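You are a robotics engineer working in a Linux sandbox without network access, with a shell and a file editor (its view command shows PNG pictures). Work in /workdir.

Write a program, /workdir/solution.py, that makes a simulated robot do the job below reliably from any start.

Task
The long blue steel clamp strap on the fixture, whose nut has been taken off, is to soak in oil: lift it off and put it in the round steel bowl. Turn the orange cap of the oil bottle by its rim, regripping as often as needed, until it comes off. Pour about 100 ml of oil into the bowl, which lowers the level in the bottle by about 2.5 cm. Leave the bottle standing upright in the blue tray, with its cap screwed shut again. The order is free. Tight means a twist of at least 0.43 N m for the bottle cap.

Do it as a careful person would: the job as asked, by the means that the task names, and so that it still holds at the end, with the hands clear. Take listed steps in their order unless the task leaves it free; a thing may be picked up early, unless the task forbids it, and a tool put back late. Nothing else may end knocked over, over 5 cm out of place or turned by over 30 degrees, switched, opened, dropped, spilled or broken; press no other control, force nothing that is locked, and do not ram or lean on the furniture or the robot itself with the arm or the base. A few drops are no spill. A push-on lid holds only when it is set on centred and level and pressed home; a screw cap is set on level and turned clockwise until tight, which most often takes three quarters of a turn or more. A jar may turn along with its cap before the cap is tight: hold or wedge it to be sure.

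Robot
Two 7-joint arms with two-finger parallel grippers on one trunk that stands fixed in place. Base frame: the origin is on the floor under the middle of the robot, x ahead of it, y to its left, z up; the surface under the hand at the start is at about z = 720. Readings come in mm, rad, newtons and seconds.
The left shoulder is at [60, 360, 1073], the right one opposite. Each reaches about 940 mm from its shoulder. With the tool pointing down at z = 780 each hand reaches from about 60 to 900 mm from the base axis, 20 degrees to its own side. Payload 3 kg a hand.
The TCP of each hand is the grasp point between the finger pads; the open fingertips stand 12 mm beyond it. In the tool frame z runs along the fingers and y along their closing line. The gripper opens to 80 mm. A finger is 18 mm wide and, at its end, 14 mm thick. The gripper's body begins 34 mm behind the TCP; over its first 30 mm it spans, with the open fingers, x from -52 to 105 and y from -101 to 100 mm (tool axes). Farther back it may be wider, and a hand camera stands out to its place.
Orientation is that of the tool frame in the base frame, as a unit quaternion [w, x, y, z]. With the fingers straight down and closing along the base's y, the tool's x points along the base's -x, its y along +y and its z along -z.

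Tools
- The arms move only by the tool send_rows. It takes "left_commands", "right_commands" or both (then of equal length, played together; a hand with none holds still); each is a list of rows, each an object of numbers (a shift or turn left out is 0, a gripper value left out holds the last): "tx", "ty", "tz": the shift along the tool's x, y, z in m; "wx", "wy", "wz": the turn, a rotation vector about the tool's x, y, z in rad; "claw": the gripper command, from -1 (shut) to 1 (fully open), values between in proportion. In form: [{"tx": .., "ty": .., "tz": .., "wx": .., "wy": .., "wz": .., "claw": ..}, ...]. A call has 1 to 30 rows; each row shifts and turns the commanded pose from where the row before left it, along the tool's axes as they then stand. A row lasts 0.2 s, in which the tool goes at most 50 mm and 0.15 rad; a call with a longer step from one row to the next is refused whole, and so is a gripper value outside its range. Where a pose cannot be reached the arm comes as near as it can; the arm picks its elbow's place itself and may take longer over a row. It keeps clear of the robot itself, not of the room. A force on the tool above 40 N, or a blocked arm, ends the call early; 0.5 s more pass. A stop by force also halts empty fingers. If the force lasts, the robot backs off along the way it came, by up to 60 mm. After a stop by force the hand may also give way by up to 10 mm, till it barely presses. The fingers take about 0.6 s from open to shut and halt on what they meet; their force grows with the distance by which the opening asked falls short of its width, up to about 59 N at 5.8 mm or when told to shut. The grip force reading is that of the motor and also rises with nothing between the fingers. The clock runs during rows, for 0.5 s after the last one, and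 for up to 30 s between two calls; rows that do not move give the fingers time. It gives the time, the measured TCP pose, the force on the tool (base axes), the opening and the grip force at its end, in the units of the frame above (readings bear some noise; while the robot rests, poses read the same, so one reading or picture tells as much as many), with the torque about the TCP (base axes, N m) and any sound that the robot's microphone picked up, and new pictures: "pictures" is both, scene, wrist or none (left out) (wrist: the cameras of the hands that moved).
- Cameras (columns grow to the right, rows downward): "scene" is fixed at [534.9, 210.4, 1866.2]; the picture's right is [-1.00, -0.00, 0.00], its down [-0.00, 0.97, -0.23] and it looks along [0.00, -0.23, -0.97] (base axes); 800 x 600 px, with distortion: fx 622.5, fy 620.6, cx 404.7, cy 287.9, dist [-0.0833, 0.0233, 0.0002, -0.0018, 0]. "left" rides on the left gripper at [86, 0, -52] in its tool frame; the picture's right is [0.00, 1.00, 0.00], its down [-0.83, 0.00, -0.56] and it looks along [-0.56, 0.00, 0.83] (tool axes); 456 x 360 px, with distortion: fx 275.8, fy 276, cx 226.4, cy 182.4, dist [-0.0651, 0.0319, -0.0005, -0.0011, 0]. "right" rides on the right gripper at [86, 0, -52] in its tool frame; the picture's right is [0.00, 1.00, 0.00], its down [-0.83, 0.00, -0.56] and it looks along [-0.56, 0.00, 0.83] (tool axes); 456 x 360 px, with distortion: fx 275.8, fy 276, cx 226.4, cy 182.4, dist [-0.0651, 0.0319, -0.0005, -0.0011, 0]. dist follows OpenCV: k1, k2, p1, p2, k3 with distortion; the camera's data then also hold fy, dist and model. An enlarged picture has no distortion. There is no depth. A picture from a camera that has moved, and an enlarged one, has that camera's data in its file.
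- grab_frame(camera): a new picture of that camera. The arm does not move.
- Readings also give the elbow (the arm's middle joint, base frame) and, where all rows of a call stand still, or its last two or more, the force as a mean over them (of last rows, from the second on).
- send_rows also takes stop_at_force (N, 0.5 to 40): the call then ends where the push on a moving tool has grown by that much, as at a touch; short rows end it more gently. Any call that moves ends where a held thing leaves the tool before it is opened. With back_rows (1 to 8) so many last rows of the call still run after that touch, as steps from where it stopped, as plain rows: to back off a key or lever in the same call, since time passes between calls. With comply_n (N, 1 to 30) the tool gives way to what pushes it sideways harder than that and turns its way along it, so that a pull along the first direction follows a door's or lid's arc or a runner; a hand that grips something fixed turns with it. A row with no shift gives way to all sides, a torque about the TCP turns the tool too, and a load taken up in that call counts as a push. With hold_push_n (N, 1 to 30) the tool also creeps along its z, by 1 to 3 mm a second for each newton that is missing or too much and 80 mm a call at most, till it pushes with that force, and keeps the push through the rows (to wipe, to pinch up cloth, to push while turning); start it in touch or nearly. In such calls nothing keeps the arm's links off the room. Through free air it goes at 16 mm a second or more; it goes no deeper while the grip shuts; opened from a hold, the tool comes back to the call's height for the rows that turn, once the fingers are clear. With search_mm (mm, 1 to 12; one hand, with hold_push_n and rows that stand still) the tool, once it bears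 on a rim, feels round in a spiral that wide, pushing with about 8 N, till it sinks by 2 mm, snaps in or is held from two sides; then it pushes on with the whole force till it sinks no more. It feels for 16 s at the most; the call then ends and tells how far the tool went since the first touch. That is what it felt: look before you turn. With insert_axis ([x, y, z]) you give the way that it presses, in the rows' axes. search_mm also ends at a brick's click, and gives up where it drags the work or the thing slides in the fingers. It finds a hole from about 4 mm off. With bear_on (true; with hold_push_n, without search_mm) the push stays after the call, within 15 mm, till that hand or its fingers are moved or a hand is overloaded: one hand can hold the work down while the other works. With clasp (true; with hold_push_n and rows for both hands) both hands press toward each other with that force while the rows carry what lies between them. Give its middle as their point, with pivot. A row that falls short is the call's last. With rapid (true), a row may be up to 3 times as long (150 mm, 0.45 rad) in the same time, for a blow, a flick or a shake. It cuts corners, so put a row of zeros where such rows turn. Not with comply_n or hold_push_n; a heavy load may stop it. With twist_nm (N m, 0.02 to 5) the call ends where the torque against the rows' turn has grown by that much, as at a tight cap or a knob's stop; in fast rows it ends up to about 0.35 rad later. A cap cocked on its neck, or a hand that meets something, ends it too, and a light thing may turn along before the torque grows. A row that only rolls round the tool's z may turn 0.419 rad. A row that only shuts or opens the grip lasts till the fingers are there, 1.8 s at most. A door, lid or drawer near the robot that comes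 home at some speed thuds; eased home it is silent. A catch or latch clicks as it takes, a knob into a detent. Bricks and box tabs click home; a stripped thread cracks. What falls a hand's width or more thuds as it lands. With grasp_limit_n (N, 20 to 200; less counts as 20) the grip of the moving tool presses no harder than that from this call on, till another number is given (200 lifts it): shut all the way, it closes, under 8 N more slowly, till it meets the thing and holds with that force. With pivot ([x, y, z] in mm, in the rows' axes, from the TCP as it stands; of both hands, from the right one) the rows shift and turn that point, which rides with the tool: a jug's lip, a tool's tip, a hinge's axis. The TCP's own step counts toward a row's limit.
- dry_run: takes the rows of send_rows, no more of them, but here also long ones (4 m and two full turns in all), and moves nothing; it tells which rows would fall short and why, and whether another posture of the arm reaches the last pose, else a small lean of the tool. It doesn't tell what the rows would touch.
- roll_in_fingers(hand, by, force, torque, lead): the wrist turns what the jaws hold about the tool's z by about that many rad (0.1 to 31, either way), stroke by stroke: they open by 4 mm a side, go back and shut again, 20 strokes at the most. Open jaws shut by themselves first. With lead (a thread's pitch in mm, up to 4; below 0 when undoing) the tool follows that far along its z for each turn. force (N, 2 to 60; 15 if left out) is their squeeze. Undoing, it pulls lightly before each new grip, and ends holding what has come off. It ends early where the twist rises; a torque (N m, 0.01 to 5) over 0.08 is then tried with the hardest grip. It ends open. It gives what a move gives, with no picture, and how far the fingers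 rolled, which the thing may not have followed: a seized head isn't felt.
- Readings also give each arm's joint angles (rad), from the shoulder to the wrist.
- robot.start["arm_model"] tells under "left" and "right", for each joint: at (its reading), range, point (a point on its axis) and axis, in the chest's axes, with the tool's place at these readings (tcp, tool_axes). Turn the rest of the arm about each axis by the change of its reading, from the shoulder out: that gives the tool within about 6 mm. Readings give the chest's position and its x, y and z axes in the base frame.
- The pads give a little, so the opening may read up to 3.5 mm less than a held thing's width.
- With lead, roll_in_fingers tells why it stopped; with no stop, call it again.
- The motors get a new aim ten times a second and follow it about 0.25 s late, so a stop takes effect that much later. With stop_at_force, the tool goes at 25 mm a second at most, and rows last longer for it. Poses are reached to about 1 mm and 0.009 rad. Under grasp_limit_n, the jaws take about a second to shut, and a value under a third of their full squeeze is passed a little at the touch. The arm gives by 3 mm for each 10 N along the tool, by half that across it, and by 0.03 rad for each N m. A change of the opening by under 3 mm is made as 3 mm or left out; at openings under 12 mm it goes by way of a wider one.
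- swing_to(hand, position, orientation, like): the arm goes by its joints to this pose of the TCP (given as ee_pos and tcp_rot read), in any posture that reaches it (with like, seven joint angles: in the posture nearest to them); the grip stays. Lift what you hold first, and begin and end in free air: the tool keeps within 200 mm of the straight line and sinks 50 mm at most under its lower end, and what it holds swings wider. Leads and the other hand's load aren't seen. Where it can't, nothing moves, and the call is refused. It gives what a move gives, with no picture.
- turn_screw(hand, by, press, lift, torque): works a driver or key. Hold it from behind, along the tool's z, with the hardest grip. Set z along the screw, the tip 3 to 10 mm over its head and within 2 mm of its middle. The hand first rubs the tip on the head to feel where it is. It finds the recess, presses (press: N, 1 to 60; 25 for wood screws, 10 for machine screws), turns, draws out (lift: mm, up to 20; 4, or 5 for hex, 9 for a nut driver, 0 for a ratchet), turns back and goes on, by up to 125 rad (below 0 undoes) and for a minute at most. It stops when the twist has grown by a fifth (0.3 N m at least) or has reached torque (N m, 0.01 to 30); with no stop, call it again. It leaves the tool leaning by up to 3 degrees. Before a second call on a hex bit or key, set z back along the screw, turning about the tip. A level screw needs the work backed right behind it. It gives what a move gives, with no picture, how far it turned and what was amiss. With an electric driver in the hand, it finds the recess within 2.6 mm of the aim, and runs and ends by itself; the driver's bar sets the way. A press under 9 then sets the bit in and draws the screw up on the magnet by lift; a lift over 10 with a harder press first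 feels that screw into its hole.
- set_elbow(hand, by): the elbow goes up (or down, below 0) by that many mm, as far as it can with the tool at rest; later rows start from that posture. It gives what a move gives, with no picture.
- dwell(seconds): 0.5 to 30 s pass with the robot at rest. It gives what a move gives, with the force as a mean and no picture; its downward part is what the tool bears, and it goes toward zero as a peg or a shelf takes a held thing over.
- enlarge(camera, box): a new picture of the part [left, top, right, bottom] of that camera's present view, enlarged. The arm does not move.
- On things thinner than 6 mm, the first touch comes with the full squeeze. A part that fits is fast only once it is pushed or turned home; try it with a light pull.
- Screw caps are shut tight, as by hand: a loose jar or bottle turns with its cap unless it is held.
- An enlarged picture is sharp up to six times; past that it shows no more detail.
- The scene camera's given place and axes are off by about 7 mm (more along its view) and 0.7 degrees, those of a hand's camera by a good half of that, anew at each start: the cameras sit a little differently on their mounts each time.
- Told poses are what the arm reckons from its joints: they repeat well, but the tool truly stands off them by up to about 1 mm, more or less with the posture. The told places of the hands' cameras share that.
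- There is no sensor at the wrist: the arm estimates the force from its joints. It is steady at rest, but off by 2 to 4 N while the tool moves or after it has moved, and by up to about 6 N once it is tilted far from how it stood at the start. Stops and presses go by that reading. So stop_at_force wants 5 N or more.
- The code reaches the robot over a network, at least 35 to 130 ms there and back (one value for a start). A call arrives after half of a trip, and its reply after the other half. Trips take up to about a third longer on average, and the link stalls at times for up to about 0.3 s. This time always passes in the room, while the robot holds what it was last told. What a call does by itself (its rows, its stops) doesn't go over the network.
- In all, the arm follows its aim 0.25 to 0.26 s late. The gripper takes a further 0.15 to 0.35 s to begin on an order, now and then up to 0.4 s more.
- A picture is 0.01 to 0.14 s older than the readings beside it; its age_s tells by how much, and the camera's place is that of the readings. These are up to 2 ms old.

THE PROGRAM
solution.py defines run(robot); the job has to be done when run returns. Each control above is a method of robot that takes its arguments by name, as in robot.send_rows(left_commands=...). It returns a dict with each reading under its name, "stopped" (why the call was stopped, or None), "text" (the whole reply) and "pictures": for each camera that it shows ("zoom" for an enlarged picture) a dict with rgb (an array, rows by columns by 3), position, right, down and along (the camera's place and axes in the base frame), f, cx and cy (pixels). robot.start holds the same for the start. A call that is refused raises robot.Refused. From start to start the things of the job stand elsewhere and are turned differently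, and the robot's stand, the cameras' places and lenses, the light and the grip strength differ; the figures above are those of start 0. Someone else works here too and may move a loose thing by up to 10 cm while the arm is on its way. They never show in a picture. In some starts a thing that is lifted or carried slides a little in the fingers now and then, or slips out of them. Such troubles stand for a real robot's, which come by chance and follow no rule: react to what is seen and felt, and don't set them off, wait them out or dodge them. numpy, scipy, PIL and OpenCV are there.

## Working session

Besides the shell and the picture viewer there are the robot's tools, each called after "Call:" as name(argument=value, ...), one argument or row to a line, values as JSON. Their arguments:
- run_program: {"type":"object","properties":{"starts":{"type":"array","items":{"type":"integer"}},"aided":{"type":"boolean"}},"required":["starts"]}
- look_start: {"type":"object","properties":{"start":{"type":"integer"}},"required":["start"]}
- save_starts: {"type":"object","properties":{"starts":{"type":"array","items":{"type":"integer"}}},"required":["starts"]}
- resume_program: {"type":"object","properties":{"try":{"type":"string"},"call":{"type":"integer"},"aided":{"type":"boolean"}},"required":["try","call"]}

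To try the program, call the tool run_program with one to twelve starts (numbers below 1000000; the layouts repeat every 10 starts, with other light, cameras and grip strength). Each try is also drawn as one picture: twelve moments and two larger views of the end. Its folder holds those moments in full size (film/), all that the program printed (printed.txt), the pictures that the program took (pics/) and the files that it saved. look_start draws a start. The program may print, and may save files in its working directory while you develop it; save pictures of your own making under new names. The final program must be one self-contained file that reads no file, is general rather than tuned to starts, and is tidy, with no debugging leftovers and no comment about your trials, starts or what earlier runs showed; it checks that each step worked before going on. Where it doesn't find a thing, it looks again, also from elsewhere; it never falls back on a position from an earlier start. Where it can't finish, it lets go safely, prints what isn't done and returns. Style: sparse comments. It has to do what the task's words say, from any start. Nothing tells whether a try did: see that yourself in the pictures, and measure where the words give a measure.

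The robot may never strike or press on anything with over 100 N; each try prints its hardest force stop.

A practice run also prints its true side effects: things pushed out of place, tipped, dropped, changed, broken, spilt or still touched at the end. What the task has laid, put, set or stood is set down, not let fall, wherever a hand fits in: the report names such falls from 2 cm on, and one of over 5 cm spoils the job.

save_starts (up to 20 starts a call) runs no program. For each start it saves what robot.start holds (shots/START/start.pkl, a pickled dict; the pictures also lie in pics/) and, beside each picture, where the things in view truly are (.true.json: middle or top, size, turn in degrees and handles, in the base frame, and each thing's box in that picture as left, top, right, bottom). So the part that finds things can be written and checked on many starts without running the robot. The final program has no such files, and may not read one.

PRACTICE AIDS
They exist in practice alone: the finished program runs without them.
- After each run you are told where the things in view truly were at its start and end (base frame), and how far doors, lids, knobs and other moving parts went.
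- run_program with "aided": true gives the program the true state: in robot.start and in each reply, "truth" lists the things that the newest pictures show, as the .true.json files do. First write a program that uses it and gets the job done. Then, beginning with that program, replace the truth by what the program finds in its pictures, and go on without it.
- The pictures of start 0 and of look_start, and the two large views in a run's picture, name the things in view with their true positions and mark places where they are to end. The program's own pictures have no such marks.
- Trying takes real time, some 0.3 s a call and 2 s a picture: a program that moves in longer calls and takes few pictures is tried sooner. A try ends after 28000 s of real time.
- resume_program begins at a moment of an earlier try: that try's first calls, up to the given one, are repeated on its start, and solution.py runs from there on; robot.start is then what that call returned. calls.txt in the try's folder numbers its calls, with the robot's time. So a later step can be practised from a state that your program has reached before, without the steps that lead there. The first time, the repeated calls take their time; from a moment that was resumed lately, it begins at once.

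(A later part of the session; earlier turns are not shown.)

```bash
cd /workdir; ls; cat src/p1_geom.py
```

```text
c1.py
e1.py
e2.py
e3.py
e4.py
e5.py
kin.py
lib0.py
pics
runs
shots
solution.py
src
start0
v
"""Soak the clamp strap: strap into the bowl, 100 ml of oil over it, bottle capped and in the tray.

Lengths are in mm, angles in rad, poses are (position, rotation matrix) in the base frame.
"""
import cv2
import numpy as np
from scipy import ndimage, optimize, signal
from scipy.spatial.transform import Rotation

TABLE = 720.0
STRAP = np.array([157.0, 38.0, 20.0])
STRAP_SEAT = TABLE + 220.0
STUD_OFFSET, STUD_RISE = 32.0, 41.0
BOWL_OUT, BOWL_IN, BOWL_RIM, BOWL_FLOOR = 106.0, 95.0, TABLE + 81.0, TABLE + 7.0
TRAY = np.array([160.0, 110.0, 30.0])
TRAY_FLOOR = TABLE + 4.0
BOTTLE_R, OIL_R, MOUTH_H, RING_H = 37.0, 35.7, 188.0, 170.5
CAP_R, CAP_H, CAP_TOP_H = 18.0, 16.0, 191.0

UP = np.array([0.0, 0.0, 1.0])
rad = np.radians


class Trouble(Exception):
    """A step that cannot be finished."""


# ---------------------------------------------------------------- geometry

def vec(*parts):
    return np.array(parts, float)


def unit(v):
    return np.asarray(v, float) / np.linalg.norm(v)


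def at_height(p, z):
    return vec(p[0], p[1], z)


def heading(angle):
    return vec(np.cos(angle), np.sin(angle), 0)


def bearing(v):
    return np.arctan2(v[1], v[0])


def apart(a, b):
    return float(np.hypot(a[0] - b[0], a[1] - b[1]))


def wrap(angle, period=2 * np.pi):
    return (angle + period / 2) % period - period / 2


def turn(rotvec):
    return cv2.Rodrigues(np.asarray(rotvec, float))[0]


def rotvec_of(R):
    return Rotation.from_matrix(R).as_rotvec()


def tool_down(yaw=0.0):
    """Fingers down, the hand's camera looking along the heading yaw."""
    return turn([0, 0, yaw]) @ np.diag([-1.0, 1.0, -1.0])


def tool_level(yaw):
    """Fingers level along the heading yaw, the hand's camera on top."""
    return np.column_stack([UP, np.cross(heading(yaw), UP), heading(yaw)])


def claw_for(opening):
    return float(np.clip(opening / 40.0 - 1.0, -1.0, 1.0))


def circle(radius, z, n=48):
    a = np.linspace(0, 2 * np.pi, n, endpoint=False)
    return np.column_stack([radius * np.cos(a), radius * np.sin(a), np.full(n, z)])


def corners(size):
    return np.array([[x, y, z] for x in (-.5, .5) for y in (-.5, .5) for z in (-.5, .5)]) * size


def between(start, end, step, angle):
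    """Poses from start (left out) to end, eased in and out, no step over the given ones."""
    (p0, R0), (p1, R1) = start, end
    w = rotvec_of(R0.T @ R1)
    need = max(np.linalg.norm(p1 - p0) / step, np.linalg.norm(w) / angle, 1e-6)
    if need <= 1:
        return [end]
    shares = np.r_[0.4, np.ones(int(np.ceil(need - 0.8))), 0.4]
    return [(p0 + s * (p1 - p0), R0 @ turn(s * w)) for s in np.cumsum(shares) / shares.sum()]


def trace(start, waypoints, step=45.0, angle=0.14):
    poses = []
    for pose in waypoints:
        poses += between(start, pose, step, angle)
        start = pose
    return poses


def pillar(centre, radius, top):
    """Distance function of an upright cylinder standing on the table."""
    def distance(P):
        d = np.column_stack([np.hypot(*(P[:, :2] - centre[:2]).T) - radius, P[:, 2] - top])
        return np.linalg.norm(np.maximum(d, 0), axis=1) + np.minimum(d.max(1), 0)
    return distance


def block(centre, yaw, length, width, top):
    """Distance function of a box standing on the table."""
    def distance(P):
        local = (P - at_height(centre, top)) @ turn([0, 0, yaw])
        d = np.column_stack([abs(local[:, 0]) - length / 2, abs(local[:, 1]) - width / 2, local[:, 2]])
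        return np.linalg.norm(np.maximum(d, 0), axis=1) + np.minimum(d.max(1), 0)
    return distance


def table_clutter(P):
    """Distance to the table with the flat tools on it."""
    return P[:, 2] - (TABLE + 20.0)


# ---------------------------------------------------------------- arm model

HAND_BALLS = np.array(
    [[0, s * 48, 2, 12] for s in (-1, 1)] + [[0, s * 58, -22, 13] for s in (-1, 1)]
    + [[0, y, -56, 23] for y in (-80, -48, -16, 16, 48, 80)] + [[0, y, -90, 30] for y in (-74, -37, 0, 37, 74)]
    + [[-39, 0, -57, 17], [-39, 0, -72, 17], [90, 0, -68, 20], [55, 0, -88, 14], [0, -68, -130, 30],
       [0, 72, -122, 22], [0, 0, -140, 48], [0, 0, -190, 48], [0, 0, -235, 48]], float)


class Model:
    """Kinematics of one arm and a cover of balls for it."""

    def __init__(self, start, side):
        model = start["arm_model"][side]
        chest, origin = np.array(start["chest axes"]).T, np.array(start["chest position"])
        self.zero = np.array(model["at"])
        self.low, self.high = np.array(model["range"]).T
        self.points = np.array(model["point"]) @ chest.T + origin
        self.axes = np.array([unit(chest @ a) for a in model["axis"]])
        self.tcp = chest @ model["tcp"] + origin
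        self.tool = chest @ np.array(model["tool_axes"]).T
        self.shoulder = self.points[0]

    def forward(self, q):
        R, t = np.eye(3), np.zeros(3)
        points, axes = np.empty((7, 3)), np.empty((7, 3))
        for i in range(7):
            points[i], axes[i] = R @ self.points[i] + t, R @ self.axes[i]
            R = R @ turn(self.axes[i] * (q[i] - self.zero[i]))
            t = points[i] - R @ self.points[i]
        return R @ self.tcp + t, R @ self.tool, points, axes

    def solve(self, pose, q, rounds=40):
        """Joint angles near q that reach the pose, or None."""
        for _ in range(rounds):
            p, R, points, axes = self.forward(q)
            error = np.r_[(pose[0] - p) / 300, rotvec_of(pose[1] @ R.T)]
            if np.linalg.norm(error) < 2e-3:
                return q
            J = np.r_[np.cross(axes, p - points).T / 300, axes.T]
            step = J.T @ np.linalg.solve(J @ J.T + 1e-3 * np.eye(6), error)
            q = np.clip(q + step * min(1, 0.4 / abs(step).max()), self.low + 0.03, self.high - 0.03)
        return None

    def follow(self, q, waypoints):
        """The postures along straight moves through the waypoints, or None."""
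        postures = []
        for pose in trace(self.forward(q)[:2], waypoints, 60.0, 0.25):
            new = self.solve(pose, q, 15)
            if new is None or abs(new - q).max() > 0.9:
                return None
            q = new
            postures.append(q)
        return postures

    def slack(self, q):
        """Smallest way left to a joint limit, a stretched elbow or a straight wrist."""
        return min((q - self.low).min(), (self.high - q).min(), q[3] - 0.45, abs(q[5]))

    def balls(self, q, load=None):
        p, R, points, axes = self.forward(q)
        hand = HAND_BALLS if load is None else np.vstack([HAND_BALLS, load])
        shoulder, elbow, wrist = points[1], points[3], points[5]
        arm = [[*(wrist + s * axes[5]), 56] for s in (-45, 0, 45)]
        arm += [[*(wrist + p - 207 * R[:, 2]) / 2, 55], [*elbow, 80], [*(shoulder + elbow) / 2, 70], [*shoulder, 85]]
        arm += [[*(wrist + s * (elbow - wrist)), r] for s, r in ((0.25, 75), (0.5, 68), (0.75, 65))]
        return np.vstack([np.column_stack([hand[:, :3] @ R.T + p, hand[:, 3]]), arm])


def crowd(balls):
    """Distance function of a set of balls."""
    def distance(P):
        return (np.linalg.norm(P[:, None] - balls[None, :, :3], axis=2) - balls[:, 3]).min(1)
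    return distance


def room_left(balls, obstacles):
    return min(float((distance(balls[:, :3]) - balls[:, 3]).min()) for distance in obstacles)
```

```bash
cd /workdir; cat src/p2_see.py; cat src/p3_arm.py; cat v/ut.py; cat v/mos.py
```

```text
# ---------------------------------------------------------------- seeing

CAP_ALONE = np.vstack([circle(CAP_R - 0.8, 0), circle(CAP_R, -1), circle(CAP_R, -CAP_H)])
CAP_AND_RING = np.vstack([CAP_ALONE, circle(CAP_R, RING_H - CAP_TOP_H - 0.5)])
RING = np.vstack([circle(CAP_R - 1.5, -1.5), circle(CAP_R, 0), circle(CAP_R - 1.5, 1.5)])


class View:
    """A picture with its camera, white-balanced on the grey surroundings."""

    def __init__(self, picture, arm=None):
        self.arm = arm
        self.told_place = np.array(picture["position"], float)
        self.told_axes = np.column_stack([picture["right"], picture["down"], picture["along"]])
        self.f = picture["f"]
        self.K = np.array([[self.f, 0, picture["cx"]], [0, picture.get("fy", self.f), picture["cy"]], [0, 0, 1]])
        self.dist = np.array(picture.get("dist", np.zeros(5)), float)
        rgb = cv2.GaussianBlur(np.asarray(picture["rgb"], np.float32), (0, 0), 0.7)
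        grey = rgb.mean(2)
        usable = (grey > 40) & (rgb.max(2) < 240)
        self.rgb = rgb / np.median(rgb[usable] / grey[usable, None], 0) if usable.any() else rgb
        self.size = grey.shape

    @property
    def camera(self):
        error = np.zeros(6) if self.arm is None else self.arm.mount_error
        return self.told_place + self.told_axes @ error[:3], self.told_axes @ turn(error[3:])

    def scale(self, point):
        """Millimetres per pixel at a point."""
        place, axes = self.camera
        return max((point - place) @ axes[:, 2], 1.0) / self.f

    def project(self, points):
        place, axes = self.camera
        local = (points - place) @ axes
        flat = local[..., :2] / np.maximum(local[..., 2:], 1.0)
        x, y = flat[..., 0], flat[..., 1]
        r = np.minimum(x * x + y * y, 2.0)
        k1, k2, p1, p2, k3 = self.dist
        gain = 1 + r * (k1 + r * (k2 + r * k3))
        bent = np.stack([x * gain + 2 * p1 * x * y + p2 * (r + 2 * x * x),
                         y * gain + 2 * p2 * x * y + p1 * (r + 2 * y * y)], -1)
        return np.clip(bent * self.K.diagonal()[:2] + self.K[:2, 2], -5e3, 5e3)

    def on_plane(self, pixels, z):
        """Where the rays through the pixels meet the height z."""
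        place, axes = self.camera
        flat = cv2.undistortPoints(np.asarray(pixels, float).reshape(-1, 1, 2), self.K, self.dist)[:, 0]
        rays = np.column_stack([flat, np.ones(len(flat))]) @ axes.T
        return place + rays * ((z - place[2]) / np.minimum(rays[:, 2:], -1e-3))

    def shows(self, pixels, margin=1.5):
        far = np.array(self.size[::-1]) - 1 - margin
        return ((pixels > margin) & (pixels < far)).all(-1)

    def sample(self, image, points):
        """The image's values at a grid of points, and which of them are in the picture."""
        pixels = self.project(points).astype(np.float32)
        return cv2.remap(image, pixels[..., 0], pixels[..., 1], cv2.INTER_LINEAR), self.shows(pixels)

    def mask(self, colour):
        r, g, b = np.moveaxis(cv2.GaussianBlur(self.rgb, (0, 0), 1.0) if colour == "violet" else self.rgb, 2, 0)
        if colour == "orange":
            return (r - b > 0.40 * r + 4) & (g > 0.5 * r) & (g < 0.93 * r) & (g - b > 0.9 * (r - g))
        if colour == "blue":
            return (b - r > 0.22 * b + 3) & (g - r > 0.2 * (b - r))
        return (b - (r + g) / 2 > 0.035 * (r + g + b) + 0.8) & (g - r < 0.42 * (b - r) + 1)

    def blobs(self, colour, join=3):
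        mask = cv2.morphologyEx(self.mask(colour).astype(np.uint8), cv2.MORPH_CLOSE, np.ones((join, join), np.uint8))
        mask = cv2.morphologyEx(mask, cv2.MORPH_OPEN, cv2.getStructuringElement(cv2.MORPH_ELLIPSE, (3, 3)))
        contours, _ = cv2.findContours(mask, cv2.RETR_EXTERNAL, cv2.CHAIN_APPROX_NONE)
        return [Blob(self, c) for c in contours if cv2.contourArea(c) > 40]


class Blob:
    """A patch of one colour, to be compared with the outline of a convex shape."""

    def __init__(self, view, contour):
        self.view, self.contour = view, contour
        edge = contour[:, 0].astype(float)
        edge = edge[view.shows(edge)]
        self.edge = edge[::max(1, len(edge) // 120)]

    def footprint(self, z):
        """Middle, length, width and heading of the patch, taken to lie at the height z."""
        flat = self.view.on_plane(self.contour[:, 0], z)[:, :2].astype(np.float32)
        (x, y), (a, b), angle = cv2.minAreaRect(flat)
        return vec(x, y, z), max(a, b), min(a, b), rad(angle + (90 if b > a else 0))

    def gaps(self, points):
        """How far each edge pixel lies outside the outline of the points, in pixels."""
        pixels = self.view.project(points)
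        hull = pixels[cv2.convexHull(pixels.astype(np.float32), returnPoints=False)[:, 0]]
        along = np.roll(hull, -1, 0) - hull
        normal = along[:, ::-1] * [1, -1] / (np.linalg.norm(along, axis=1)[:, None] + 1e-9)
        return (self.edge @ normal.T - (hull * normal).sum(1)).max(1) + 0.5

    def match(self, points):
        """The share of the shape's outline that the patch fills, and the share of the patch inside it."""
        shape, patch = np.zeros((2, *self.view.size), np.uint8)
        cv2.fillConvexPoly(shape, cv2.convexHull(self.view.project(points).round().astype(np.int32)), 1)
        cv2.drawContours(patch, [self.contour], -1, 1, -1)
        both = int((shape & patch).sum())
        return both / max(int(shape.sum()), 1), both / int(patch.sum())


def fit(blobs, shape_at, guess, spread):
    """The values near guess (give or take spread) for which shape_at(values) has the blobs' outlines."""
    guess, spread = np.array(guess, float), np.array(spread, float)

    def misfit(x, softness):
        points = shape_at(guess + x[:-1] * spread)
        parts = [x]
        for blob in blobs:
            gaps = (blob.gaps(points) - 0.5 * x[-1]) / softness
            parts.append(np.sign(gaps) * np.sqrt(np.log1p(gaps ** 2)) * softness * 5 / np.sqrt(len(gaps) + 1))
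        return np.concatenate(parts)

    x = np.zeros(len(guess) + 1)
    for softness in (4.0, 1.0):
        x = optimize.least_squares(misfit, x + 1e-3, args=(softness,), diff_step=1e-3, xtol=1e-4, ftol=1e-4,
                                   max_nfev=30).x
    return guess + x[:-1] * spread


def box_at(size):
    return lambda v: corners(size) @ turn([0, 0, v[3]]).T + v[:3]


def see_box(view, colour, size, z, z_spread, least_fill=0.75):
    """Middle and heading of the box of this colour and size that best matches a patch in the view, or None."""
    best, best_score = None, 0.0
    for blob in view.blobs(colour, 5):
        middle, length, width, yaw = blob.footprint(z)
        if len(blob.edge) < 20 or not (0.6 * size[0] < length < 1.5 * size[0] and 0.4 * size[1] < width < size[1] + 70):
            continue
        for first_yaw in [yaw] if size[0] > 2 * size[1] else [yaw, yaw + np.pi / 2]:
            found = fit([blob], box_at(size), [*middle, first_yaw], [30, 30, z_spread, 0.5])
            fill, inside = blob.match(box_at(size)(found))
            whole = view.shows(view.project(box_at(size)(found))).mean()
            if fill > least_fill and inside > 0.85 and whole > 0.7 and fill * inside > best_score:
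                best, best_score = found, fill * inside
    return best


def see_cap(view, z=TABLE + CAP_TOP_H, shape=CAP_AND_RING):
    """The middle of the cap's top at about the height z and its patch in the view, or None."""
    best, best_score = None, 0.72
    for blob in view.blobs("orange"):
        middle, length, width, _ = blob.footprint(z - 8)
        if len(blob.edge) < 12 or not (28 < width < 60 and length < 110):
            continue
        top = fit([blob], lambda v: shape + v, at_height(middle, z), [20, 20, 1])
        fill, inside = blob.match(shape + top)
        if fill * inside > best_score and view.shows(view.project(shape + top), 0).all():
            best, best_score = (top, blob), fill * inside
    return best


def calibrate(blobs, top):
    """Fits the cap's place together with how the hand cameras that saw it sit on their mounts."""
    arms = list(dict.fromkeys(blob.view.arm for blob in blobs))

    def shape_at(values):
        for i, arm in enumerate(arms):
            arm.mount_error = values[3 + 6 * i:9 + 6 * i]
        return CAP_AND_RING + values[:3]

    values = fit(blobs, shape_at, np.r_[top[:2], TABLE + CAP_TOP_H, np.zeros(6 * len(arms))],
                 np.r_[20, 20, 1, np.tile([3, 3, 3, 0.005, 0.005, 0.005], len(arms))])
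    shape_at(values)
    return values[:3]


def rim_votes(view, middle, reach, pitch):
    """For a grid of centres, how well the picture's edges follow the two circles of the bowl's rim."""
    rim = int(BOWL_OUT / pitch) + 2
    steps = np.arange(-int(reach / pitch) - rim, int(reach / pitch) + rim + 1) * pitch
    x, y = np.meshgrid(steps, steps)
    grey, seen = view.sample(np.log(view.rgb.mean(2) + 15), np.dstack([x, y, 0 * x]) + at_height(middle, BOWL_RIM))
    seen = ndimage.binary_erosion(seen, iterations=2)
    grey = cv2.GaussianBlur(grey, (0, 0), 0.8)
    slope = (cv2.Sobel(grey, -1, 1, 0) + 1j * cv2.Sobel(grey, -1, 0, 1)) / (8 * pitch)
    edges = seen * slope ** 2 / (abs(slope) ** 2 + 0.02 ** 2)
    steps = np.arange(-rim, rim + 1) * pitch
    offset = steps[None] + 1j * steps[:, None]
    rings = sum(np.exp(-0.5 * ((abs(offset) - r) / (0.6 * pitch)) ** 2) for r in (BOWL_IN, BOWL_OUT))
    votes = signal.fftconvolve(edges, rings * np.exp(-2j * np.angle(offset)), "valid").real
    shown = signal.fftconvolve(seen.astype(float), rings, "valid")
    score = votes / np.maximum(shown, 0.7 * rings.sum())
    i, j = np.unravel_index(score.argmax(), score.shape)
    return at_height(middle, BOWL_RIM) + vec(x[0, j + rim], y[i + rim, 0], 0), score[i, j]


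def see_bowl(view, near, reach, least=0.25):
    """The middle of the bowl's rim within reach of a place, or None."""
    middle, score = rim_votes(view, near, reach, 3.0)
    if score < 0.6 * least:
        return None
    middle, score = rim_votes(view, middle, 6, 1.0)
    view.bowl_score = score
    return middle if score > least else None


# ---------------------------------------------------------------- robot

class Link:
    """The robot and its latest readings."""

    def __init__(self, robot):
        self.robot, self.readings = robot, robot.start

    def call(self, name, **arguments):
        reply = getattr(self.robot, name)(**arguments)
        if "left_ee_pos" in reply:
            self.readings = reply
        return reply

    def picture(self, camera):
        return self.call("grab_frame", camera=camera)["pictures"][camera]


class Arm:
    def __init__(self, link, side):
        self.link, self.side = link, side
        self.model = Model(link.readings, side)
        self.mount_error = np.zeros(6)
        self.load = None
        start = link.readings["pictures"].get(side) or link.picture(side)
        p, R = self.pose
        self.camera_place = R.T @ (start["position"] - p)
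        self.camera_axes = R.T @ np.column_stack([start["right"], start["down"], start["along"]])

    def reading(self, name):
        return self.link.readings[f"{self.side}_{name}"]

    @property
    def pose(self):
        w, x, y, z = self.reading("tcp_rot")
        return vec(*self.reading("ee_pos")), Rotation.from_quat([x, y, z, w]).as_matrix()

    @property
    def joints(self):
        return vec(*self.reading("joint angles"))

    @property
    def opening(self):
        return self.reading("opening")

    def body(self):
        return crowd(self.model.balls(self.joints, self.load))

    def send(self, rows, **options):
        return self.link.call("send_rows", **{f"{self.side}_commands": rows}, **options)

    def move(self, *waypoints, step=45.0, angle=0.14, opening=None, **options):
        """Straight moves through the waypoints; returns why they were stopped, or None."""
        while True:
            p, R = self.pose
            rows, left_over = [], []
            for goal in waypoints:
                poses = between((p, R), goal, step, angle)
                if len(rows) + len(poses) > 30:
                    left_over.append(goal)
                for p1, R1 in poses[:30 - len(rows)]:
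                    shift = np.r_[R.T @ (p1 - p) / 1000, rotvec_of(R.T @ R1)]
                    rows.append(dict(zip(("tx", "ty", "tz", "wx", "wy", "wz"), shift.tolist())))
                    p, R = p1, R1
            if opening is not None:
                rows[0]["claw"] = claw_for(opening)
            stopped = self.send(rows, **options)["stopped"]
            if stopped or not left_over:
                return stopped
            waypoints = left_over

    def shift(self, offset, **options):
        p, R = self.pose
        return self.move((p + offset, R), **options)

    def set_opening(self, opening, **options):
        self.send([{"claw": claw_for(opening)}], **options)
        return self.opening

    def wait(self, seconds):
        return self.link.call("dwell", seconds=float(seconds))

    def look(self):
        return View(self.link.picture(self.side), self)

    def viewpoint(self, place, target, yaw):
        """The pose that has the camera at place, aimed at target, its picture's down side toward yaw."""
        along = unit(target - place)
        right = unit(np.cross(heading(yaw), along))
        R = np.column_stack([right, np.cross(along, right), along]) @ self.camera_axes.T
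        return place - R @ self.camera_place, R


import json,numpy as np,cv2,sys
sys.path.insert(0,'/workdir')
def load(f):
    c=json.load(open(f+'.json')); c['rgb']=cv2.imread(f+'.png')[...,::-1].copy()
    for k in('position','right','down','along'): c[k]=np.array(c[k],float)
    return c
def save(f,im): cv2.imwrite(f,np.ascontiguousarray(im[...,::-1]))
import glob,os
def truth(L):
    th={}
    for f in glob.glob('/workdir/shots/*/pics/000_*.true.json'):
        if int(f.split('/')[3])%10==L%10:
            for t in json.load(open(f))['things']: th[t['name']]=t
    return th
def pics(run): return [f[:-4] for f in sorted(glob.glob(f'/workdir/runs/{run}/pics/*.png'))]
def src():
    g={}
    for f in sorted(glob.glob('/workdir/src/p*.py')): exec(compile(open(f).read(),f,'exec'),g)
    return g
import sys,glob
from PIL import Image,ImageDraw
def mos(files,out,cols=3,w=456,h=360):
    rows=(len(files)+cols-1)//cols
    im=Image.new('RGB',(w*cols,h*rows))
    for k,f in enumerate(files):
        a=Image.open(f).convert('RGB'); s=min(w/a.width,h/a.height); a=a.resize((int(a.width*s),int(a.height*s)),Image.LANCZOS)
        ImageDraw.Draw(a).text((3,3),'/'.join(f.split('/')[-3:]).replace('/pics','').replace('.png',''),fill=(255,255,0))
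        im.paste(a,((k%cols)*w,(k//cols)*h))
    im.save(out)
if __name__=='__main__':
    mos(sys.argv[5:],sys.argv[1],int(sys.argv[2]),int(sys.argv[3]),int(sys.argv[4]))
```

```bash
cd /workdir; cat solution.py; echo ------; cat e4.py | head -120; ls runs runs/005_start0 runs/005_start0/pics | head -150
```

```text
import numpy as np, cv2, time, pickle
from scipy.spatial.transform import Rotation as Rot
def V(*a): return np.array(a,float)
def unit(v): return np.asarray(v,float)/np.linalg.norm(v)
def q2R(q): return Rot.from_quat([q[1],q[2],q[3],q[0]]).as_matrix()
def R2q(R):
    x,y,z,w=Rot.from_matrix(R).as_quat(); return [float(w),float(x),float(y),float(z)]
def rv(v): return Rot.from_rotvec(v).as_matrix()
def frame(z,x):
    z=unit(z); x=unit(np.asarray(x,float)-z*np.dot(x,z)); return np.c_[x,np.cross(z,x),z]
def down(yaw=0.): return rv([0,0,yaw])@np.diag([-1.,1,-1])
class Bot:
    def __init__(s,robot):
        s.r=robot; s.last=robot.start; s.cmd={}
        for h in('left','right'): s.sync(h)
    def sync(s,h): s.cmd[h]=s.pose(h)
    def pose(s,h): return np.array(s.last[h+'_ee_pos'],float),q2R(s.last[h+'_tcp_rot'])
    def call(s,name,**k):
        o=getattr(s.r,name)(**k)
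        if 'left_ee_pos' in o: s.last=o
        if o.get('stopped'): print(name,'STOPPED',o['stopped'])
        return o
    def rows(s,h,p,R=None,step=45.,turn=.14,claw=None):
        p0,R0=s.pose(h); R=R0 if R is None else R
        w=Rot.from_matrix(R0.T@R).as_rotvec()
        n=max(1,int(np.ceil(max(np.linalg.norm(p-p0)/step,np.linalg.norm(w)/turn))))
        out=[]
        for i in range(n):
            Ri=R0@rv(w*i/n); d=Ri.T@(p-p0)/n/1000
            r=dict(zip(('tx','ty','tz','wx','wy','wz'),map(float,[*d,*(w/n)])))
            if claw is not None: r['claw']=claw
            out.append(r)
        return out
    def move(s,h,p,R=None,step=45.,turn=.14,claw=None,**k):
        rows=s.rows(h,np.asarray(p,float),R,step,turn,claw)
        for i in range(0,len(rows),30):
            o=s.call('send_rows',**{h+'_commands':rows[i:i+30]},**k)
            if o.get('stopped'): break
        pp,RR=s.pose(h)
        print(h,'t',o['t'],'err',np.round(pp-p,1),'' if R is None else np.round(np.linalg.norm(Rot.from_matrix(RR.T@R).as_rotvec()),3),'q',o[h+'_joint angles'],'F',o[h+'_force'],'open',o[h+'_opening'])
        return o
    def swing(s,h,p,R,like=None):
        k={} if like is None else {'like':[float(a) for a in like]}
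        o=s.call('swing_to',hand=h,position=[float(a) for a in p],orientation=R2q(R),**k)
        print(h,'swing t',o['t'],'err',np.round(s.pose(h)[0]-p,1),'q',o[h+'_joint angles'])
        return o
    def grip(s,h,c,n=1,**k):
        return s.call('send_rows',**{h+'_commands':[{'claw':c}]*n},**k)
def project(c,P):
    P=np.asarray(P,float)-np.array(c['position']); x=P@np.array(c['right']); y=P@np.array(c['down']); z=P@np.array(c['along'])
    x=x/z;y=y/z
    if c.get('dist') is not None:
        k1,k2,p1,p2,k3=c['dist']; r=x*x+y*y; g=1+k1*r+k2*r*r+k3*r**3
        x,y=x*g+2*p1*x*y+p2*(r+2*x*x),y*g+p1*(r+2*y*y)+2*p2*x*y
    return np.stack([c['f']*x+c['cx'],c.get('fy',c['f'])*y+c['cy']],-1)
def ray(c,uv):
    uv=np.asarray(uv,float); K=np.array([[c['f'],0,c['cx']],[0,c.get('fy',c['f']),c['cy']],[0,0,1]])
    n=cv2.undistortPoints(uv.reshape(-1,1,2),K,np.array(c['dist'] if c.get('dist') is not None else [0.]*5,float)).reshape(uv.shape)
    return n[...,:1]*np.array(c['right'])+n[...,1:]*np.array(c['down'])+np.array(c['along'])
def onz(c,uv,z):
    d=ray(c,uv); p=np.array(c['position']); return p+d*((z-p[2])/d[...,2:])
import numpy as np
from scipy.spatial.transform import Rotation as Rot
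def rot(a,t):
    K=np.array([[0,-a[2],a[1]],[a[2],0,-a[0]],[-a[1],a[0],0]])
    return np.eye(3)+np.sin(t)*K+(1-np.cos(t))*K@K
class Kin:
    def __init__(s,start,h):
        m=start['arm_model'][h]; C=np.array(start['chest axes']).T; c=np.array(start['chest position'])
        s.at=np.array(m['at']); s.lo,s.hi=np.array(m['range']).T
        s.pt=np.array(m['point'])@C.T+c; s.ax=np.array(m['axis'])@C.T; s.ax/=np.linalg.norm(s.ax,axis=1)[:,None]
        s.p=C@m['tcp']+c; s.R=C@np.array(m['tool_axes']).T
    def fk(s,q):
        R=np.eye(3); t=np.zeros(3); P=[];A=[]
        for i in range(7):
            P.append(R@s.pt[i]+t); A.append(R@s.ax[i])
            r=rot(s.ax[i],q[i]-s.at[i]); t=t+R@(s.pt[i]-r@s.pt[i]); R=R@r
        return R@s.p+t,R@s.R,np.array(P),np.array(A)
    def ik(s,p,R,q0,n=100,m=.05):
        q=np.array(q0,float)
        for _ in range(n):
            pp,RR,P,A=s.fk(q)
            e=np.r_[(p-pp)/300,Rot.from_matrix(R@RR.T).as_rotvec()]
            if np.linalg.norm(e)<1e-3: return q
            J=np.r_[np.cross(A,pp-P).T/300,A.T]
            d=J.T@np.linalg.solve(J@J.T+.002*np.eye(6),e)
            d*=min(1,.4/np.abs(d).max())
            q=np.clip(q+d,s.lo+m,s.hi-m)
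        return None
def tr(o,*names):
    for t in o.get('truth') or []:
        if t['name'] in names: print('   ',t['name'],t['centre'],t['yaw'],t['tilt'])
def short(o): print({k:v for k,v in o.items() if k in('t','left_ee_pos','left_force','left_ft_torque','left_opening','right_force','stopped','fingers rolled','strokes') or 'sound' in k or 'heard' in k or 'twist' in k})
def run(robot):
    b=Bot(robot)
    R0=frame([0,1,0],[0,0,1])
    b.move('right',V(404,-38,920),R0)
    b.move('right',V(404,-38,820),R0)
    b.move('right',V(404,-38,808),R0,stop_at_force=6)
    b.grip('right',1); b.grip('right',-1)
    o=robot.grab_frame(camera='right'); tr(o,'way oil bottle')
    b.move('left',V(405,-33,980),down(0))
    b.move('left',V(405,-33,930),down(0))
    o=robot.grab_frame(camera='left'); tr(o,'way oil bottle','bottle cap')
    o=b.move('left',V(405,-33,905),down(0),step=3,stop_at_force=8); short(o)
    o=robot.grab_frame(camera='left'); tr(o,'way oil bottle','bottle cap')
    o=b.call('roll_in_fingers',hand='left',by=15.,force=40.,torque=.7,lead=3.); short(o); print(o['text'][-300:])
    o=robot.grab_frame(camera='left'); tr(o,'way oil bottle','bottle cap')
------
def run(robot):
    b=Bot(robot)
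    p,R=b.pose('left')
    b.move('left',p+V(0,0,60),R)
    b.move('left',V(430,400,1000),down(np.radians(-90))@rv([0,-.25,0]))
    R0=frame([0,1,0],[0,0,1])
    b.move('right',V(404,-38,920),R0)
    b.move('right',V(535,142,915),R0)
    robot.grab_frame(camera='right')
    for th in (68,72,76,80,84,88):
        b.move('right',V(535,142,915),R0@rv([0,0,-np.radians(th-10)]))
        o=b.move('right',V(535,142,915),R0@rv([0,0,-np.radians(th)]),turn=.02)
        print(th,np.degrees(np.arccos(b.pose('right')[1][2,0])),o['right_force'],o['right_ft_torque'],[k for k in o if 'sound' in k])
        robot.grab_frame(camera='left')
        for i in range(3):
            o=b.call('dwell',seconds=3.); print('   ',o['right_force'],o.get('right_mean force'),o['right_ft_torque'],[(k,o[k]) for k in o if 'sound' in k])
        if th in (76,84):
            robot.grab_frame(camera='left')
            robot.grab_frame(camera='right')
        b.move('right',V(535,142,915),R0)
        o=b.call('dwell',seconds=2.); print('  up ',o['right_force'],o.get('right_mean force'),o['right_ft_torque'])
        o=robot.grab_frame(camera='right')
    print(o['truth'])
runs:
002_start0
003_start0
004_start0
005_start0
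006_start0
006_start1
006_start2
006_start3
006_start4
006_start5
006_start6
006_start7
006_start8
006_start9
007_start0

runs/005_start0:
calls.txt
film
film.png
pics
printed.txt
solution.py

runs/005_start0/pics:
023_right.json
023_right.png
027_left.json
027_left.png
035_right.json
035_right.png
039_left.json
039_left.png
047_right.json
047_right.png
051_left.json
051_left.png
056_left.json
056_left.png
057_right.json
057_right.png
061_right.json
061_right.png
065_left.json
065_left.png
073_right.json
073_right.png
076_left.json
076_left.png
081_left.json
081_left.png
082_right.json
082_right.png
086_right.json
086_right.png
089_left.json
089_left.png
097_right.json
097_right.png
```

View /workdir/start0/pics/000_scene.png

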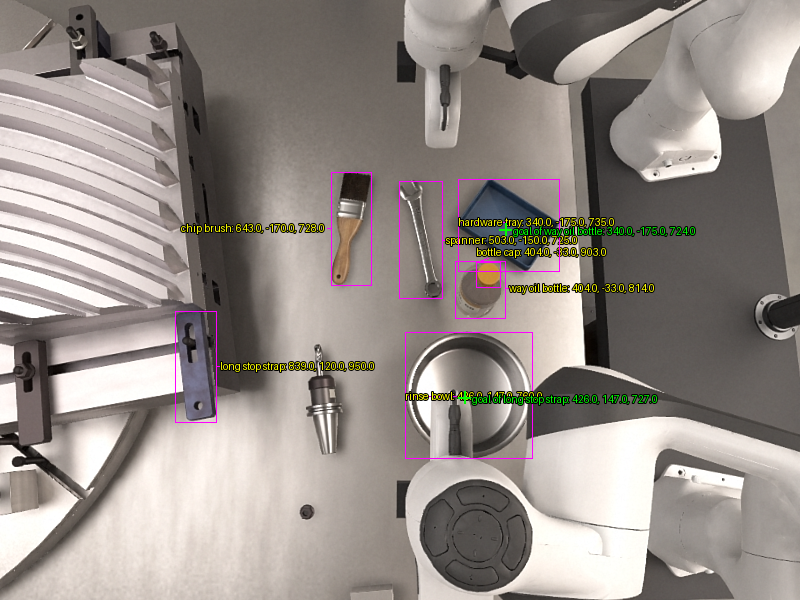

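```bash
cd /workdir; python3 v/mos.py /tmp/m.png 2 684 540 runs/005_start0/pics/023_right.png runs/005_start0/pics/073_right.png runs/005_start0/pics/086_right.png runs/005_start0/pics/097_right.png; cat e3.py e5.py; ls v; cat runs/005_start0/calls.txt | head -40; cat runs/005_start0/pics/023_right.json
```

```text
def tr(o,*names):
    for t in o.get('truth') or []:
        if t['name'] in names: print('   ',{k:v for k,v in t.items() if k!='box'})
def run(robot):
    b=Bot(robot)
    st=robot.start
    kr=Kin(st,'right')
    B=V(404,-33,720)
    R=frame([0,1,0],[0,0,1])
    p=V(404,-200,900); q=kr.ik(p,R,[-0.17,0.73,0.47,2.43,1.75,1.27,0])
    b.swing('right',p,R,q)
    b.move('right',V(404,-130,810),R)
    b.move('right',V(404,-90,810),R)
    robot.grab_frame(camera='right')
    b.move('right',V(404,-38,810),R,step=5,stop_at_force=6)
    o=b.grip('right',-1); print(o['text'])
    o=robot.grab_frame(camera='right'); tr(o,'way oil bottle','bottle cap')
    b.move('left',V(404,-33,980),down(0),claw=.3)
    robot.grab_frame(camera='left')
    b.move('left',V(404,-33,925),down(0))
    b.move('left',V(404,-33,908),down(0),step=5,stop_at_force=8)
    robot.grab_frame(camera='left')
    o=b.call('roll_in_fingers',hand='left',by=-15.,force=40.,torque=1.5,lead=-3.); print(o['text'])
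    o=robot.grab_frame(camera='left'); tr(o,'way oil bottle','bottle cap')
    o=robot.grab_frame(camera='scene'); tr(o,'way oil bottle','bottle cap')
def tr(o,*names):
    for t in o.get('truth') or []:
        if t['name'] in names: print('   ',t['name'],t['centre'],t['yaw'],t['tilt'])
def short(o): print({k:v for k,v in o.items() if k in('t','left_ee_pos','left_force','left_ft_torque','left_opening','right_force','stopped','fingers rolled','strokes') or 'sound' in k or 'heard' in k or 'twist' in k})
def run(robot):
    link=Link(robot); 
    link.readings=dict(robot.start)
    b=Bot(robot)
    R0=frame([0,1,0],[0,0,1])
    b.move('right',V(404,-38,920),R0)
    b.move('right',V(404,-38,820),R0)
    b.move('right',V(404,-38,808),R0,stop_at_force=6)
    b.grip('right',1); b.grip('right',-1)
    o=robot.grab_frame(camera='right'); tr(o,'way oil bottle')
    b.move('left',V(405,-33,980),down(0))
    b.move('left',V(405,-33,930),down(0))
    o=robot.grab_frame(camera='left'); tr(o,'way oil bottle','bottle cap')
    o=b.move('left',V(405,-33,905),down(0),step=3,stop_at_force=8); short(o)
    o=robot.grab_frame(camera='left'); tr(o,'way oil bottle','bottle cap')
    o=b.call('roll_in_fingers',hand='left',by=15.,force=40.,torque=.7,lead=3.); short(o); print(o['text'][-300:])
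    o=robot.grab_frame(camera='left'); tr(o,'way oil bottle','bottle cap')
a.png
h.png
lay.py
m0.png
m1.png
m2.png
mos.py
t_see.py
ut.py
1 2.5 s swing_to
2 3.7 s send_rows
3 4.4 s send_rows
4 4.5 s grab_frame
5 7.2 s send_rows
6 8.9 s send_rows
7 8.9 s grab_frame
8 11.4 s send_rows
9 11.5 s grab_frame
10 12.6 s send_rows
11 13.9 s send_rows
12 13.9 s grab_frame
13 48.1 s roll_in_fingers
14 49.5 s send_rows
15 53.4 s send_rows
16 54.6 s send_rows
17 56.2 s send_rows
18 56.2 s grab_frame
19 58.4 s send_rows
20 60.7 s send_rows
21 60.8 s grab_frame
22 64.3 s dwell
23 67.9 s dwell
24 71.4 s dwell
25 73.8 s send_rows
26 76.3 s dwell
27 76.4 s grab_frame
28 78.5 s send_rows
29 81.0 s send_rows
30 81.1 s grab_frame
31 84.6 s dwell
32 88.2 s dwell
33 91.7 s dwell
34 94.3 s send_rows
35 96.8 s dwell
36 96.9 s grab_frame
37 99.2 s send_rows
38 101.6 s send_rows
39 101.6 s grab_frame
40 105.2 s dwell
{"position": [536.7, 89.9, 1001.4], "right": [1.0, 0.0039, 0.0013], "down": [0.0033, -0.5623, -0.8269], "along": [-0.0025, 0.8269, -0.5623], "f": 275.8, "cx": 226.4, "cy": 182.4, "fy": 276.0, "dist": [-0.0651, 0.0319, -0.0005, -0.0011, 0], "model": "radial", "age_s": 0.075}
```

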